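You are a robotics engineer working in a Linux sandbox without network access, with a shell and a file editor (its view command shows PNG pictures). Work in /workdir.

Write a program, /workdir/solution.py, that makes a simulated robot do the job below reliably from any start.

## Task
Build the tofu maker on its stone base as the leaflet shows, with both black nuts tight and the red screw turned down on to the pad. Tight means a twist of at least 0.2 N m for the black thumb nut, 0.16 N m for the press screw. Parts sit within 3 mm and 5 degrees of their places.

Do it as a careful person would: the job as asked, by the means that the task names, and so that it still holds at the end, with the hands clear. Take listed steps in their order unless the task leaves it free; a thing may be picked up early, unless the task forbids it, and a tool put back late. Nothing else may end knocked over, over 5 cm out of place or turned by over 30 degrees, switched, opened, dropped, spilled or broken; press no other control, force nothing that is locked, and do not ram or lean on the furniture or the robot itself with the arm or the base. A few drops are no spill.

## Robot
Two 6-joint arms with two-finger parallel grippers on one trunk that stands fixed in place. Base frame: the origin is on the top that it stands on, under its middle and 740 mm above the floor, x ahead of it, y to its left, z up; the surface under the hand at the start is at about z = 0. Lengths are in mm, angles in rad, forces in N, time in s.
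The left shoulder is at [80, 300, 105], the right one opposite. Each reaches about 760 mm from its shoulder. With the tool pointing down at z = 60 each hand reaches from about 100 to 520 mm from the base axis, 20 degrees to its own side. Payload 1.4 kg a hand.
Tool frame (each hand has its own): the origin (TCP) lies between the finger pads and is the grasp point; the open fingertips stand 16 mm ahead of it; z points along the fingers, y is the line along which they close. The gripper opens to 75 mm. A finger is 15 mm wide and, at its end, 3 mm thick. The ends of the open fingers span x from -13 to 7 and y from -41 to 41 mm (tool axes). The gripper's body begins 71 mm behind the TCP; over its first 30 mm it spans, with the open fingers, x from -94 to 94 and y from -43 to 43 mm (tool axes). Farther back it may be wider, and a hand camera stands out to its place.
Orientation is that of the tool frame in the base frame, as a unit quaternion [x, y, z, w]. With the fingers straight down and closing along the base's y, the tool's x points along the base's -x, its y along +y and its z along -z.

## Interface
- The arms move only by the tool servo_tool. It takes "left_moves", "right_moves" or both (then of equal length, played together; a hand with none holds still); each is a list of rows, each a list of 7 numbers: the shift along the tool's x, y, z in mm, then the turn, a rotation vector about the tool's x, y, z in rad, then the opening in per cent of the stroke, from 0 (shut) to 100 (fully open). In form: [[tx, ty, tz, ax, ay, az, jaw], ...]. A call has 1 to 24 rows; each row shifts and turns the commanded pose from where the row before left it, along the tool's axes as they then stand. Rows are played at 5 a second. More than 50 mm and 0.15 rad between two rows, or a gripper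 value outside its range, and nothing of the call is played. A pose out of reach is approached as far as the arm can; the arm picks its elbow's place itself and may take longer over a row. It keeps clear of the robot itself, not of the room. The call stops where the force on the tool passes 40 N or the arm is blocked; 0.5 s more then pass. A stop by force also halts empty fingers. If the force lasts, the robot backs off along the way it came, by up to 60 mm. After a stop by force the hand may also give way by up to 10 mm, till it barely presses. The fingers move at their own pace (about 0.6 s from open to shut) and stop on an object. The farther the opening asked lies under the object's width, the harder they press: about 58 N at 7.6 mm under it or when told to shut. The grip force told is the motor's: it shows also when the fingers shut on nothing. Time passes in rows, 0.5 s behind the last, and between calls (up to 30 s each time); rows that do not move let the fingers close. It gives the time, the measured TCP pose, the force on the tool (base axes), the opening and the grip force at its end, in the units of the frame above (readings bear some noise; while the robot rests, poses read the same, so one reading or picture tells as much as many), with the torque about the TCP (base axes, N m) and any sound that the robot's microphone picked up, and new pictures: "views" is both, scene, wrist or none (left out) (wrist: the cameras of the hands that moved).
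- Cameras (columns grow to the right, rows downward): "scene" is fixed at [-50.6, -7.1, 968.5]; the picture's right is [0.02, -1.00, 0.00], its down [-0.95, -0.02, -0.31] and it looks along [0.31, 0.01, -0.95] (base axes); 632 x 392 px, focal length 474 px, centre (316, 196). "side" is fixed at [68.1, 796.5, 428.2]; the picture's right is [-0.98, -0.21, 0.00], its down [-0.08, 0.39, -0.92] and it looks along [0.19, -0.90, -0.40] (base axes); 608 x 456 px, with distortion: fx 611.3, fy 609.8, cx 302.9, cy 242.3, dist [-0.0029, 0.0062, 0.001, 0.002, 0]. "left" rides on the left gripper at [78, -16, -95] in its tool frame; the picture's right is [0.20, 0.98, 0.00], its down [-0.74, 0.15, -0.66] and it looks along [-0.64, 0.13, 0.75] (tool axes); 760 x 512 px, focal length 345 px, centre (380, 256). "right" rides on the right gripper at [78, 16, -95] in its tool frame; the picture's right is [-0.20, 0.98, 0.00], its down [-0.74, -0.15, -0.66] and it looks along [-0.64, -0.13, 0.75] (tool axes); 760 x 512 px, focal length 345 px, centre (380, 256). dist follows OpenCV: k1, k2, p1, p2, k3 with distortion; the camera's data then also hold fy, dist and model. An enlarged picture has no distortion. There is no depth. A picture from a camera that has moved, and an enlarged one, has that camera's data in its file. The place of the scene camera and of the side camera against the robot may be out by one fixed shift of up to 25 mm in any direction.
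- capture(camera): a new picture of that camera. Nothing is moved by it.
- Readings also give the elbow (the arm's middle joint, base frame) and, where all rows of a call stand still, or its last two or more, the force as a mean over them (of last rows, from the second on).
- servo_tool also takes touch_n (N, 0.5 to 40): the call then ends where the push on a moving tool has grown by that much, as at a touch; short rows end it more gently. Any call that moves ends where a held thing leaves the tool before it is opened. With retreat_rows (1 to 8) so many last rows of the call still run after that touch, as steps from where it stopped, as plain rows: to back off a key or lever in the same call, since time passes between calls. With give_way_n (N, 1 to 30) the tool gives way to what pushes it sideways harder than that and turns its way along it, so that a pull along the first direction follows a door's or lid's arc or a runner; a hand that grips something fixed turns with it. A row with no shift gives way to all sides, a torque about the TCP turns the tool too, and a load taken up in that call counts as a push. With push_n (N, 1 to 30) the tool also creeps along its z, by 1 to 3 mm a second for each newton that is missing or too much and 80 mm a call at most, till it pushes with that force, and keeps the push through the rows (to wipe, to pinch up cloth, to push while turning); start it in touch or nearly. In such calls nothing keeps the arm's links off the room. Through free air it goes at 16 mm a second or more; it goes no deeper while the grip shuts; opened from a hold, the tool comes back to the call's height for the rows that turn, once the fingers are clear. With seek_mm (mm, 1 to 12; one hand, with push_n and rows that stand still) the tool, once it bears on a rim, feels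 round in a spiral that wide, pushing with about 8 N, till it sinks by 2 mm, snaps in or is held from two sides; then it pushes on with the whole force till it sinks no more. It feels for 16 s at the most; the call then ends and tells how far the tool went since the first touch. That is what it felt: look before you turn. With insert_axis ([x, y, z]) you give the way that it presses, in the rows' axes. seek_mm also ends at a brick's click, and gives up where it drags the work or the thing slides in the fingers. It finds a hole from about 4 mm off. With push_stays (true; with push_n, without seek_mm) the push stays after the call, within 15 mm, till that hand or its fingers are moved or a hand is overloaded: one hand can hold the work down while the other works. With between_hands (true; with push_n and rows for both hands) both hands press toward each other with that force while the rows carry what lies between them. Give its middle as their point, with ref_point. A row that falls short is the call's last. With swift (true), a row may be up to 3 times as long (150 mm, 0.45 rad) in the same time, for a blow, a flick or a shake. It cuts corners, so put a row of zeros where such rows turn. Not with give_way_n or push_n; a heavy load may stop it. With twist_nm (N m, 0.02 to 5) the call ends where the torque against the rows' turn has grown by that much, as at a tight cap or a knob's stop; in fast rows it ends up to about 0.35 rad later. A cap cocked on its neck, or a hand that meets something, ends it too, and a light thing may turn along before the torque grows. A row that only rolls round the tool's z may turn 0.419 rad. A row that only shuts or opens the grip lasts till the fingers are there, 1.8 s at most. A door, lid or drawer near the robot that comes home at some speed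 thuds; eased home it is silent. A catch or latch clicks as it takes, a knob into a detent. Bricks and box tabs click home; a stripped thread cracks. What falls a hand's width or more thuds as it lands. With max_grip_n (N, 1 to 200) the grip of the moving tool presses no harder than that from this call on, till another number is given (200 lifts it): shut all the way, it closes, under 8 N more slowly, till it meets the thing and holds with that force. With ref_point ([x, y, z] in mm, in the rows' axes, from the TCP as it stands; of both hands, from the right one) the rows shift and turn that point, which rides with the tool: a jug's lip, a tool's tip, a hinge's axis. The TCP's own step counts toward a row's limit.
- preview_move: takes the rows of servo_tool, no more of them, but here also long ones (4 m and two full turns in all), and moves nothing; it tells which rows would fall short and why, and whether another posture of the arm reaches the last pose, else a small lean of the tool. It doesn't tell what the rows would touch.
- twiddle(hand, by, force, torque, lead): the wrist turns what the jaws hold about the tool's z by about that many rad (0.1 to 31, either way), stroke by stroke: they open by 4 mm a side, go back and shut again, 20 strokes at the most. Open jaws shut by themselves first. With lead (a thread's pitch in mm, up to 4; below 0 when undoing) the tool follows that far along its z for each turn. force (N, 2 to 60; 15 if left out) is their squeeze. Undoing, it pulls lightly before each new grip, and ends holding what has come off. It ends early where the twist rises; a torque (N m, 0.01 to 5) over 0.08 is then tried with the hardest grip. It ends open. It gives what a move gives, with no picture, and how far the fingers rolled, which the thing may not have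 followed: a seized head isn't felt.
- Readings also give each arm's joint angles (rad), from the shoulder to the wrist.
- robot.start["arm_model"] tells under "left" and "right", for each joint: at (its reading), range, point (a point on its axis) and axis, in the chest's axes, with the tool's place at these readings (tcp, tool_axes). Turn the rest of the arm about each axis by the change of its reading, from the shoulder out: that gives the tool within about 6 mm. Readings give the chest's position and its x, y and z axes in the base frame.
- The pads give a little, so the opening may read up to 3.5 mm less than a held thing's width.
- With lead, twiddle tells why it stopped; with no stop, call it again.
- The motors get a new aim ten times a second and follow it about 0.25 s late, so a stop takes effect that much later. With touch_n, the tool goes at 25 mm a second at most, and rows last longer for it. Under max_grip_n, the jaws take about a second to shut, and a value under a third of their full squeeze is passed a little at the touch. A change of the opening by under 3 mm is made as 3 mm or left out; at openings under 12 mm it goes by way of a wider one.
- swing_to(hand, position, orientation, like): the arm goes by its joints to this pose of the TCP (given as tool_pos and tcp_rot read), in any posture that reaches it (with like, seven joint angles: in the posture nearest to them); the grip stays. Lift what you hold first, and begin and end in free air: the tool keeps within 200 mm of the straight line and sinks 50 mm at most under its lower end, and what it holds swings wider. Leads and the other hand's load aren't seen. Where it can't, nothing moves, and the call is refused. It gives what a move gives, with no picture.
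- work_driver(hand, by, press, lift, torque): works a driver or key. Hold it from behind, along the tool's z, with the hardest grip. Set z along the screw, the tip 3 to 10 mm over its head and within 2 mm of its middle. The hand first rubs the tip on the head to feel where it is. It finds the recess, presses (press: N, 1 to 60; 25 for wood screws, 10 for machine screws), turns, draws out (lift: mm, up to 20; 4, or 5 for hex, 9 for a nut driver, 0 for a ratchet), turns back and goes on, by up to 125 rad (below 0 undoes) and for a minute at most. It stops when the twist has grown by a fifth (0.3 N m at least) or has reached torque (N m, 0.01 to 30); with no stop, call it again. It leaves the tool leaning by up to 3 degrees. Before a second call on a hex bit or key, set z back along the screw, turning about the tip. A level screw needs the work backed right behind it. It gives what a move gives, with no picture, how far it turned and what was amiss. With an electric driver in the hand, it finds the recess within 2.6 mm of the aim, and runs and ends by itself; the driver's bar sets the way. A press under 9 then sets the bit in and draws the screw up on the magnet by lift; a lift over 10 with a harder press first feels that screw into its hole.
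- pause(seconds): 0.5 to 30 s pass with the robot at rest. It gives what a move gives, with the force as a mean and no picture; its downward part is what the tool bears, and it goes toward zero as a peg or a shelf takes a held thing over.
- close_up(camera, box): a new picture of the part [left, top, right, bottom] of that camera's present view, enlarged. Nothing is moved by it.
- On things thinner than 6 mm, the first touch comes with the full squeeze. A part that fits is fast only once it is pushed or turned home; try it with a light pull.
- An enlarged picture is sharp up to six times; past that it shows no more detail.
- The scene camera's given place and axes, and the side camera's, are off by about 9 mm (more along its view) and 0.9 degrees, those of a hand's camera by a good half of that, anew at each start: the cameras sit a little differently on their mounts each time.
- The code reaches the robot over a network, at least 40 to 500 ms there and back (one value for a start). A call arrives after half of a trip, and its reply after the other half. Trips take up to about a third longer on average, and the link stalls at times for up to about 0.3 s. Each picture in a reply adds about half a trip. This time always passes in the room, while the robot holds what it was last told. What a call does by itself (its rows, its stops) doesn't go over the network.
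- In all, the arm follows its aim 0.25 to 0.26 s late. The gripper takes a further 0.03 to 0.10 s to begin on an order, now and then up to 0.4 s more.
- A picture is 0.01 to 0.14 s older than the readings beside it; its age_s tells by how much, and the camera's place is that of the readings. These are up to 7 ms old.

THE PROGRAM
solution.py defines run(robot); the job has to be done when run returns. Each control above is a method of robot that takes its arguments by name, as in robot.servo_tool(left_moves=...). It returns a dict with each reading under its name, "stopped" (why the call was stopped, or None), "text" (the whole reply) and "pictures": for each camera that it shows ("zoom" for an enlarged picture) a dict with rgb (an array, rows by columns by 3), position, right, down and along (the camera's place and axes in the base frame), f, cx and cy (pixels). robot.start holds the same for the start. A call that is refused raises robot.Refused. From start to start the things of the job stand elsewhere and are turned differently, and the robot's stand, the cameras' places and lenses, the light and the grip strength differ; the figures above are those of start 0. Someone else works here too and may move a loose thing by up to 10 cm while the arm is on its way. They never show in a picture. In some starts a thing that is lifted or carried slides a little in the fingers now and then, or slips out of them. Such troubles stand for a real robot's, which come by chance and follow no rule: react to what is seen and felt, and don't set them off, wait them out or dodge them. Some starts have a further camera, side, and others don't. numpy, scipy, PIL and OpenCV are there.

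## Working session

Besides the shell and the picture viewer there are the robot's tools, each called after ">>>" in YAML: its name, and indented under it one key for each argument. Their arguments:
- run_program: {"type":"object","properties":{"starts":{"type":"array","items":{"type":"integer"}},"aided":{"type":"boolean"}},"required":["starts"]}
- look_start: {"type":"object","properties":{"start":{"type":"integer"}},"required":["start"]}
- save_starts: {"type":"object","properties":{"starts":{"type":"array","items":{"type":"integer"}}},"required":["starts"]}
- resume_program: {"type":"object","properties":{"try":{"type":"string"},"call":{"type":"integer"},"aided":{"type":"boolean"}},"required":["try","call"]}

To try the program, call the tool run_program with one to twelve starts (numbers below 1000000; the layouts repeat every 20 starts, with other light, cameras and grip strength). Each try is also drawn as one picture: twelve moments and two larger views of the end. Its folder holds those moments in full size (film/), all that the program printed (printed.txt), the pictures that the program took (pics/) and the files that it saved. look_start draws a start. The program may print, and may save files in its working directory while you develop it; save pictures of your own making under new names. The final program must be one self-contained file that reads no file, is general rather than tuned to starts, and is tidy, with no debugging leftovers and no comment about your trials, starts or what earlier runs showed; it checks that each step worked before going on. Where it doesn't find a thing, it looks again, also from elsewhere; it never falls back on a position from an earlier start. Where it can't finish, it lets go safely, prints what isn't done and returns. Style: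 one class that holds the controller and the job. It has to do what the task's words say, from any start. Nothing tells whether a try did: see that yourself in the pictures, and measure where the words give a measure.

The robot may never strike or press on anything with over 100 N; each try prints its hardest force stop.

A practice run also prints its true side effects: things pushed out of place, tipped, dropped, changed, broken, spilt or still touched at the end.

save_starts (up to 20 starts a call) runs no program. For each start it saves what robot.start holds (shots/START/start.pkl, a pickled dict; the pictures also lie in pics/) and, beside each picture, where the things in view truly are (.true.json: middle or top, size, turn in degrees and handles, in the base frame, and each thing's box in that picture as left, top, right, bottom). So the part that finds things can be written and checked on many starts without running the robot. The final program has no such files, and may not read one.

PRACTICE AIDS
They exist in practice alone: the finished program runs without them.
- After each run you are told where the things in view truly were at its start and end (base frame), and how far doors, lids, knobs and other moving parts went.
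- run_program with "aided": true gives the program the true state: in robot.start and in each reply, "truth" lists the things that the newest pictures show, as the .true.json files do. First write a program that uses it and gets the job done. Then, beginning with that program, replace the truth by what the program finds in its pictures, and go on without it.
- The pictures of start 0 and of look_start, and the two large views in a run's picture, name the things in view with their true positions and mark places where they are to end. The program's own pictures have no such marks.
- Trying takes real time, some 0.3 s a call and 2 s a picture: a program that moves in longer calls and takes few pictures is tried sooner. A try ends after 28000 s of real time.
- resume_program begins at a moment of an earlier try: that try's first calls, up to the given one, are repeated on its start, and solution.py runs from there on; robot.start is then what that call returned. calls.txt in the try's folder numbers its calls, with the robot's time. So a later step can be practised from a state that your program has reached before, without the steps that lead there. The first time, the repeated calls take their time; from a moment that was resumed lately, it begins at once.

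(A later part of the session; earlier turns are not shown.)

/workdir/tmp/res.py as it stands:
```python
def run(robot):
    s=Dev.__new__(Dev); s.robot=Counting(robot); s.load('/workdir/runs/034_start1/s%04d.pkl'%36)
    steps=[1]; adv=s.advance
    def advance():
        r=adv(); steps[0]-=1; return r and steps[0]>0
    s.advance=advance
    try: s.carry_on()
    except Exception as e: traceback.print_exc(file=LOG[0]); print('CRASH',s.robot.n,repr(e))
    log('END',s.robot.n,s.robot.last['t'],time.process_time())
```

```bash
cd /workdir && for f in runs/0*_start*/; do n=$(cat $f/log.txt 2>/dev/null | grep -c "left the tool"); p=$(cat $f/log.txt 2>/dev/null| grep -c "^PICK"); s=$(cat $f/log.txt 2>/dev/null| grep -c "SLID"); [ "$p" -gt 3 ] && echo -n "${f:5:-1}:$p/$n/$s "; done; echo; grep -E "^PICK|left the tool|SLID" runs/034_start0/log.txt | cut -c1-110; python3 -c "
import cv2,numpy as np
cv2.imwrite('tmp/m.png',np.hstack([cv2.imread('runs/035_start1/o00%d.jpg'%k)[120:480,120:620] for k in (48,50)]))"
```

```text
027_start41:15/4/1 027_start43:10/2/6 027_start44:11/0/0 027_start46:16/2/0 027_start47:11/0/0 027_start48:5/0/2 027_start49:15/0/0 027_start50:11/0/24 029_start62:4/0/0 029_start63:11/1/0 029_start64:16/0/0 029_start65:18/0/0 029_start66:23/0/1 029_start72:17/0/4 030_start80:19/0/3 030_start81:15/0/1 030_start82:13/0/0 030_start83:15/0/0 030_start84:9/0/0 030_start85:17/0/0 030_start86:18/0/1 030_start87:18/0/0 030_start88:17/0/0 030_start89:15/0/1 030_start90:16/0/0 030_start91:16/0/0 032_start120:17/0/0 032_start121:16/0/0 032_start122:18/1/3 032_start123:16/0/1 032_start124:18/0/0 032_start125:16/0/3 032_start126:18/1/1 032_start132:15/0/2 032_start133:17/0/0 032_start135:16/0/2 032_start138:19/1/0 033_start0:6/0/0 033_start1:6/0/0 033_start10:6/0/0 033_start2:6/0/0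 033_start3:6/0/0 033_start4:6/0/0 033_start6:6/0/1 033_start9:6/0/0 034_start0:27/4/0 034_start10:17/0/2 034_start2:18/0/0 034_start3:15/0/0 034_start4:16/0/0 034_start6:18/0/0 034_start9:20/0/2 
PICK right plate [ 266.2 -114.7   -0. ]
  #19 TEXT ['stopped in row 1 (right hand): the held thing left the tool; the commanded pose is now the measur
PICK right plate [ 262.9 -116.1    0.1]
PICK right plate [ 257.8 -119.5    0.1]
PICK left plate [209.1   1.4   0. ]
PICK right long wall [ 398.8 -263.2   10.3]
PICK right long wall [ 395.8 -263.4   10.3]
PICK left long wall [211.3   4.    0. ]
  #152 TEXT ['stopped in row 5 (left hand): the held thing left the tool; the commanded pose is now the measur
PICK right long wall [201.2   8.8   5.9]
PICK left long wall [212.1 -40.1  -0.1]
PICK right long wall [ 392.8 -306.3   10.4]
  #233 TEXT ['stopped in row 5 (right hand): the held thing left the tool; the commanded pose is now the measu
PICK right long wall [ 399.9 -308.2   26.2]
PICK left long wall [216.2  -1.4   5.9]
PICK left long wall [203.5 -38.9  -0.1]
PICK right short wall [ 411.4 -175.8   10.2]
PICK right short wall [243.1 -73.6  15.5]
PICK left short wall [178.9 -42.6  -0. ]
PICK right short wall [ 405.3 -219.8   10.3]
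PICK left short wall [209.1  -1.2   0.1]
PICK left board [182.  193.5   0.2]
PICK left pad [ 188.7 -120.6   -0. ]
PICK left pad [ 191.1 -117.4   -0.3]
PICK left beam [462.3 176.2   0.1]
PICK right nut [341.6 -32.4  -0.1]
PICK left nut [211.2   1.8  -0.1]
PICK left nut [216.8   6.3  -1.4]
PICK left nut [425.9 -74.6  -0.1]
PICK left screw [292.9 334.7   5.4]
  #778 TEXT ['stopped in row 8 (left hand): the held thing left the tool; the commanded pose is now the measur
```

View /workdir/tmp/m.png

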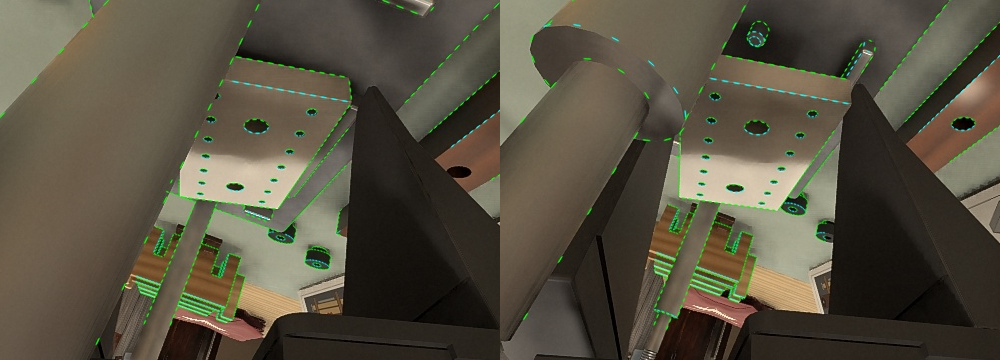

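```bash
cd /workdir && wc -l src/* && cat build.sh res.sh
```

```text
     6 src/a_doc.py
   105 src/a_math.py
   135 src/b_shape.py
   147 src/c_parts.py
   237 src/d_fit.py
   244 src/e_arm.py
   247 src/f_find.py
   446 src/g_core.py
   263 src/h_find.py
   313 src/i_handle.py
   139 src/j_turn.py
   103 src/k_job.py
     4 src/z_run.py
  2389 total
#!/bin/bash
# build.sh final | build.sh <dev file>
cd /workdir
if [ "$1" = final ]; then cat src/*.py | grep -v '^ *log(' > solution.py; else cat $(ls src/*.py | grep -v z_run) tmp/devjob.py "$1" > solution.py; fi
python3 -m py_compile solution.py && wc -l solution.py
#!/bin/bash
# res.sh <run> <call> : dev build that resumes from a dump
cd /workdir
cat > tmp/res.py <<EOT
def run(robot):
    s=Dev.__new__(Dev); s.robot=Counting(robot); s.load('/workdir/runs/$1/s%04d.pkl'%$2)
    steps=[${3:-99}]; adv=s.advance
    def advance():
        r=adv(); steps[0]-=1; return r and steps[0]>0
    s.advance=advance
    try: s.carry_on()
    except Exception as e: traceback.print_exc(file=LOG[0]); print('CRASH',s.robot.n,repr(e))
    log('END',s.robot.n,s.robot.last['t'],time.process_time())
EOT
./build.sh tmp/res.py
```

```bash
cd /workdir && cat src/a_doc.py src/a_math.py src/b_shape.py src/c_parts.py
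```

```text
"""Builds the tofu maker: plate, long walls, short walls, board, pad, beam, both nuts and the press screw.

The parts are found by their tops in the scene camera's picture and then followed by fitting their edges to every
picture of the hand cameras. The same fits tell how far each arm truly is from its readings. Each step is checked
in a picture before the next begins, and after a mishap the job goes on from what is then seen.
"""
import itertools
from contextlib import suppress
from functools import cache, partial
from types import SimpleNamespace

import cv2
import numpy as np
from scipy.linalg import block_diag
from scipy.spatial import ConvexHull
from scipy.spatial.transform import Rotation

X, Y, Z = np.eye(3)
DEG = np.pi / 180


# ---------------------------------------------------------------- rigid motions

def unit(v):
    v = np.asarray(v, float)
    return v / np.maximum(np.linalg.norm(v, axis=-1, keepdims=True), 1e-12)


def dot(a, b):
    return np.einsum("...i,...i->...", a, b)


def cross(a, b):
    a, b = np.asarray(a, float), np.asarray(b, float)
    return a[..., [1, 2, 0]] * b[..., [2, 0, 1]] - a[..., [2, 0, 1]] * b[..., [1, 2, 0]]


def turn(vector):
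    return cv2.Rodrigues(np.asarray(vector, float))[0]


def turn_vector(matrix):
    return Rotation.from_matrix(matrix).as_rotvec()


def pose(place=(0, 0, 0), axes=None):
    T = np.eye(4)
    T[:3, 3] = place
    if axes is not None:
        T[:3, :3] = axes
    return T


def flat_pose(x, y, z=0.0, yaw=0.0):
    return pose((x, y, z), turn(Z * yaw))


def inverse(T):
    return pose(-T[:3, :3].T @ T[:3, 3], T[:3, :3].T)


def apply(T, points):
    return np.asarray(points, float) @ T[:3, :3].T + T[:3, 3]


def nudged(T, step):
    """T after a shift and a turn along its own axes."""
    return T @ pose(step[:3], turn(step[3:]))


def between(A, B):
    """The shift and turn, along A's axes, that lead from A to B."""
    D = inverse(A) @ B
    return np.r_[D[:3, 3], turn_vector(D[:3, :3])]


def shifted(T, shift):
    return pose(T[:3, 3] + shift, T[:3, :3])


def backed(tool, by, slant):
    """A tool's pose drawn back: along its fingers for as far as slant, and straight up from there."""
    return shifted(tool @ pose(-Z * min(by, slant)), Z * max(by - slant, 0))


def yaw_of(T):
    return np.arctan2(T[1, 0], T[0, 0])


def wrap(angle, period=2 * np.pi):
    return (angle + period / 2) % period - period / 2


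def spread(*sigmas):
    """A pose covariance from three sigmas in mm and three in degrees."""
    return np.diag((np.array(sigmas, float) * [1, 1, 1, DEG, DEG, DEG]) ** 2)


def carrier(T):
    """The matrix that turns a small motion of a frame into that of a frame that rides on it at T."""
    R = T[:3, :3].T
    return np.block([[R, R @ cross(T[:3, 3], np.eye(3))], [np.zeros((3, 3)), R]])


def carried(cov, T):
    return carrier(T) @ cov @ carrier(T).T


def levelled(T, height):
    return flat_pose(*T[:2, 3], height, yaw_of(T))


# ---------------------------------------------------------------- shapes
# A shape is a list of short edge pieces, which are matched with the pictures,
# and a list of convex solids, which hide what lies behind them.

CONVEX, CONCAVE, TUBE = range(3)
PIECE_MM = 4.0


def new_shape():
    return SimpleNamespace(rows=[], solids=[], skins=[])


def add_pieces(shape, points, tangents, face_a, face_b, length, radius, kind, weight):
    n = len(points)
    vectors = [np.broadcast_to(v, (n, 3)) for v in (points, tangents, face_a, face_b)]
    shape.rows.append(np.hstack(vectors + [np.tile([length, radius, kind, weight], (n, 1))]))


def add_line(shape, start, end, face_a, face_b, radius=0.0, kind=CONVEX, weight=1.0):
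    start, end = np.array(start, float), np.array(end, float)
    along = unit(end - start)
    length = np.linalg.norm(end - start) - 2 * (0.5 if kind == TUBE else radius + 0.3)
    n = max(1, round(length / PIECE_MM))
    offsets = ((np.arange(n) + 0.5) / n - 0.5) * length
    add_pieces(shape, (start + end) / 2 + offsets[:, None] * along, along, unit(face_a), unit(face_b),
               length / n, radius, kind, weight)


def add_rim(shape, centre, size, face_a, face_b, radius=0.0, kind=CONVEX, weight=1.0):
    """A level circle; its two faces are given as (outward, upward)."""
    n = int(np.clip(round(size * 2), 8, 24))
    angles = (np.arange(n) + 0.5) * 2 * np.pi / n
    out = np.c_[np.cos(angles), np.sin(angles), np.zeros(n)]
    a, b = (unit(out * face[0] + Z * face[1]) for face in (face_a, face_b))
    add_pieces(shape, centre + out * size, cross(Z, out), a, b, 2 * np.pi * size / n, radius, kind, weight)


def add_solid(shape, corners):
    """A convex solid: its planes, and points all along its edges."""
    corners = np.array(corners, float)
    hull = ConvexHull(corners)
    planes = hull.equations.round(6)
    skin = [corners[hull.vertices]]
    for face, neighbours in enumerate(hull.neighbors):
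        for k, other in enumerate(neighbours):
            if face < other and planes[face, :3] @ planes[other, :3] < 0.9999:
                a, b = corners[np.delete(hull.simplices[face], k)]
                skin.append(np.linspace(a, b, int(np.linalg.norm(b - a) / 7) + 2)[1:-1])
    shape.solids.append(np.unique(planes, axis=0))
    shape.skins.append(np.vstack(skin))


def box_corners(low, high):
    return np.array([(x, y, z) for x in (low[0], high[0]) for y in (low[1], high[1]) for z in (low[2], high[2])], float)


def add_prism(shape, outline, axes, span, radius=0.0, weight=1.0):
    """The edges of a counter-clockwise outline, drawn out along the third axis."""
    u, v, w = axes
    corners = [u * a + v * b for a, b in outline]
    sides = [unit(corners[(i + 1) % len(corners)] - c) for i, c in enumerate(corners)]
    normals = [u * (side @ v) - v * (side @ u) for side in sides]
    for i, corner in enumerate(corners):
        following = corners[(i + 1) % len(corners)]
        for level, face in zip(span, (-w, w)):
            add_line(shape, corner + w * level, following + w * level, normals[i], face, radius, weight=weight)
        convex = sides[i] @ normals[i - 1] < 0
        add_line(shape, corner + w * span[0], corner + w * span[1], normals[i - 1], normals[i],
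                 radius if convex else 0.0, CONVEX if convex else CONCAVE, weight)


def add_box(shape, centre, size, radius=0.0, weight=1.0):
    """A box that stands on the given centre of its underside."""
    low = np.array(centre, float) - [size[0] / 2, size[1] / 2, 0]
    high = low + size
    outline = [(low[0], low[1]), (high[0], low[1]), (high[0], high[1]), (low[0], high[1])]
    add_prism(shape, outline, (X, Y, Z), (low[2], high[2]), radius, weight)
    add_solid(shape, box_corners(low, high))


def add_turned(shape, foot, profile, radius=0.0, weight=1.0):
    """An upright turned part, from its (radius, height) profile, bottom first."""
    foot = np.array(foot, float)
    faces = [(0, -1)] + [unit([b[1] - a[1], a[0] - b[0]]) for a, b in zip(profile, profile[1:])] + [(0, 1)]
    for i, (size, height) in enumerate(profile):
        add_rim(shape, foot + Z * height, size, faces[i], faces[i + 1], radius, weight=weight)
    for (size, low), (next_size, high) in zip(profile, profile[1:]):
        if size == next_size:
            for side in (X, -X):
                add_line(shape, foot + Z * low, foot + Z * high, side, side, size, TUBE, weight)
    angles = np.arange(12) * np.pi / 6
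    add_solid(shape, [foot + (size * np.cos(a), size * np.sin(a), height) for size, height in profile for a in angles])


def add_hole(shape, centre, size, up=1, weight=1.0):
    add_rim(shape, np.array(centre, float), size, (0, up), (-1, 0), weight=weight)


def ball_round(points):
    centre = (points.min(0) + points.max(0)) / 2
    return centre, np.linalg.norm(points - centre, axis=1).max()


def finished(shape):
    rows = np.vstack(shape.rows) if shape.rows else np.zeros((0, 16))
    skin = np.vstack(shape.skins)
    points = np.random.default_rng(0).uniform(skin.min(0), skin.max(0), (2000, 3))
    inner = points[np.any([(points @ planes[:, :3].T + planes[:, 3]).max(1) < 0 for planes in shape.solids], axis=0)]
    return SimpleNamespace(point=rows[:, 0:3], tangent=rows[:, 3:6], face_a=rows[:, 6:9], face_b=rows[:, 9:12],
                           length=rows[:, 12], radius=rows[:, 13], kind=rows[:, 14], weight=rows[:, 15],
                           solids=shape.solids, skins=shape.skins, balls=[ball_round(s) for s in shape.skins],
                           skin=skin, inner=inner[:100], ball=ball_round(skin))


def distance_to(shape, points, limit):
    """How near the points (in the shape's frame) come to its solids, up to the limit."""
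    for planes, (centre, size) in zip(shape.solids, shape.balls):
        near = points[dot(points - centre, points - centre) < (size + max(limit, 0)) ** 2]
        if len(near):
            limit = min(limit, (near @ planes[:, :3].T + planes[:, 3]).max(1).min())
    return limit


def distance_between(a, pose_a, b, pose_b, limit):
    """The gap between two shapes, up to the limit; below 0 where they overlap."""
    T = inverse(pose_a) @ pose_b
    if np.linalg.norm(apply(T, b.ball[0]) - a.ball[0]) > a.ball[1] + b.ball[1] + max(limit, 0):
        return limit
    return distance_to(b, apply(inverse(T), a.skin), distance_to(a, apply(T, b.skin), limit))


def distance_to_line(points, start, end):
    along = np.clip((points - start) @ (end - start) / dot(end - start, end - start), 0, 1)
    return np.linalg.norm(points - start - along[:, None] * (end - start), axis=1).min()

# ---------------------------------------------------------------- the kit and the gripper
# Each part's frame lies in the middle of its underside, x along its length.

SLAB_TOP, POST_X, SHOULDER, POST_TOP = 32.0, 108.0, 142.0, 176.0
LONG_WALL_Y, SHORT_WALL_X, WALL_HEIGHT = 37.0, 61.0, 60.0


def base_shape():
    s = new_shape()
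    add_box(s, (0, 0, 0), (250, 130, SLAB_TOP), 3.0, 0.7)
    for side in (-1, 1):
        add_turned(s, (side * POST_X, 0, 0), [(7.5, SLAB_TOP), (7.5, SHOULDER)])
        add_turned(s, (side * POST_X, 0, 0), [(4, SHOULDER), (4, POST_TOP - 1), (3, POST_TOP)])
        add_turned(s, (side * 30, 0, SLAB_TOP), [(4, 0), (4, 7.5), (2.5, 9)])
        add_box(s, (0, side * 46.8, SLAB_TOP), (90, 5.5, 8), 1.3, 0.6)
        for end in (-1, 1):
            add_box(s, (end * 89, side * LONG_WALL_Y, SLAB_TOP), (5.5, 20, 8), 1.3, 0.6)
    return finished(s)


def plate_shape():
    s = new_shape()
    add_box(s, (0, 0, 0), (108, 60, 12), 0.6)
    for side in (-1, 1):
        add_hole(s, (side * 30, 0, 12), 4.8)
        for k in range(-3, 4):
            add_hole(s, (k * 15, side * 18, 12), 1.8)
    return finished(s)


def wall_shape(length, notch_x, notches_up):
    end, inner, outer, top, floor = length / 2, notch_x - 6.5, notch_x + 6.5, WALL_HEIGHT, 29.5
    half = [(end, 0), (end, top), (outer, top), (outer, floor), (inner, floor), (inner, top)]
    ring = half + [(-x, z) for x, z in half[::-1]]
    blocks = [(-end, end, 0, floor), (-inner, inner, floor, top), (outer, end, floor, top), (-end, -outer, floor, top)]
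    if not notches_up:
        ring = [(x, top - z) for x, z in ring[::-1]]
        blocks = [(a, b, top - high, top - low) for a, b, low, high in blocks]
    s = new_shape()
    add_prism(s, ring, (X, Z, Y), (-6, 6), 0.6)
    for a, b, low, high in blocks:
        add_solid(s, box_corners((a, -6, low), (b, 6, high)))
    return finished(s)


def board_shape():
    s = new_shape()
    add_box(s, (0, 0, 0), (107, 59, 12), 2.0)
    add_box(s, (0, 0, 12), (148, 22, 20), 2.0)
    add_turned(s, (0, 0, 32), [(4, 0), (4, 6.5), (2.5, 8)])
    return finished(s)


def pad_shape():
    s = new_shape()
    add_turned(s, (0, 0, 0), [(14, 0), (14, 14.5), (12.5, 16)])
    add_hole(s, (0, 0, 0), 4.5, -1, 2.0)
    return finished(s)


def beam_shape():
    s = new_shape()
    add_box(s, (0, 0, 0), (246, 30, 20))
    for x, size in ((-POST_X, 4.6), (0, 5.3), (POST_X, 4.6)):
        add_hole(s, (x, 0, 20), size, weight=2.0)
    return finished(s)


def nut_shape():
    s = new_shape()
    add_turned(s, (0, 0, 0), [(8, 0), (8, 5)], weight=0.5)
    add_turned(s, (0, 0, 0), [(12.75, 5), (12.75, 16)])
    add_hole(s, (0, 0, 16), 4.25)
    add_hole(s, (0, 0, 0), 4.25, -1)
    return finished(s)


def screw_shape():
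    s = new_shape()
    add_turned(s, (0, 0, 0), [(4.7, 0), (4.7, 52)], weight=0.7)
    angles = (np.arange(48) + 0.5) * np.pi / 24
    size, rate = 19.25 + 2.6 * np.cos(6 * angles), -15.6 * np.sin(6 * angles)
    out = np.c_[np.cos(angles), np.sin(angles), np.zeros(48)]
    tangent = unit(out * rate[:, None] + cross(Z, out) * size[:, None])
    for height, face, radius in ((52, -Z, 0.5), (70, Z, 1.0)):
        add_pieces(s, out * size[:, None] + Z * height, tangent, cross(tangent, Z), face, 2.9, radius, CONVEX, 1.0)
    for lobe in range(6):
        axes = turn(Z * lobe * np.pi / 3)
        for side in (X, -X):
            add_line(s, axes @ (17.6, 0, 52), axes @ (17.6, 0, 69), side, side, 4.25, TUBE)
        lump = [(0, -8), (0, 8), (14, -8), (14, 8), (21.5, -1.5), (21.5, 1.5)]
        add_solid(s, [axes @ (x, y, z) for x, y in lump for z in (52, 70)])
    return finished(s)


def hull_shape(*hulls):
    s = new_shape()
    for corners in hulls:
        add_solid(s, corners)
    return finished(s)


def finger_shape(side):
    """A finger with its pad in the plane y = 0."""
    s = new_shape()
    flip = np.array([1, side, 1])
    tip_in, tip_out, tip_back = (5.7, 0, 14.9), (5.7, 2.8, 14.9), (-6.9, 0, 14.9)
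    knee, root_out, root_in, heel = (5.9, 7.5, -12.1), (5.8, 19.8, -41.1), (12.4, 2.8, -41.1), (-46.5, 1.8, -31.1)
    for start, end, faces in ((tip_in, root_in, (X, -Y)), (tip_out, knee, (X, Y)), (knee, root_out, (X, Y)),
                              (tip_in, tip_out, (X, Z)), (tip_in, tip_back, (-Y, Z)), (tip_back, heel, (-Y, Z - X))):
        start, end = flip * start, flip * end
        along = unit(end - start)
        add_line(s, start, end, *(flip * face - along * (flip * face @ along) for face in faces))
    levels = [(16, -7, 7, 0, 3), (-11, -29, 8, 0, 7.5), (-34, -50, 10, 1, 18), (-50, -76, 12, 1, 26), (-71, -94, 14, 1, 33)]
    for pair in zip(levels, levels[1:]):
        add_solid(s, [flip * (x, y, z) for z, back, front, inner, outer in pair
                      for x in (back, front) for y in (inner, outer)])
    return finished(s)


def palm_shape():
    angles = np.arange(8) * np.pi / 4
    motor = [(-44 + 34 * np.cos(a), 34 * np.sin(a), z) for a in angles for z in (-90, -200)]
    return hull_shape(box_corners((-94, -43, -92), (7, 43, -71)), box_corners((-90, -17, -112), (-70, 17, -90)), motor)


def lens_shape(side):
    """The hand camera on its stalk; side is the sign of its y."""
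    axes = np.array([[-0.203 * side, 0.979, 0], [-0.738, -0.153 * side, -0.657], [-0.643, -0.133 * side, 0.754]])
    cube = box_corners((-12, -12, -25), (12, 12, 0)) @ axes + (78, 16 * side, -95)
    stalk = np.vstack([box_corners((-6, -6, -6), (6, 6, 6)) + end for end in ((-15, 0, -135), (80, 17 * side, -112))])
    return hull_shape(cube, stalk)


FINGERS = {side: finger_shape(side) for side in (1, -1)}
PALM = palm_shape()
LENSES = {"left": lens_shape(-1), "right": lens_shape(1)}
HAND_CORNERS = np.vstack([shape.skin[ConvexHull(shape.skin).vertices] for shape in (PALM, *LENSES.values())])
SHAPES = {"base": base_shape(), "plate": plate_shape(), "board": board_shape(), "pad": pad_shape(),
          "long wall": wall_shape(170, SHORT_WALL_X, True), "short wall": wall_shape(120, LONG_WALL_Y, False),
          "beam": beam_shape(), "nut": nut_shape(), "screw": screw_shape()}

# What a part that stands raised at the start stands in: a stretch of the rack, or the screw's stand at any turn.
RACK = hull_shape(box_corners((-32, -22, 0), (32, 22, 20)))
STAND = hull_shape([(34 * np.cos(a), 34 * np.sin(a), z) for a in np.arange(12) * np.pi / 6 for z in (0, 32)])
HOLDERS = {"long wall": RACK, "short wall": RACK, "screw": STAND}
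```

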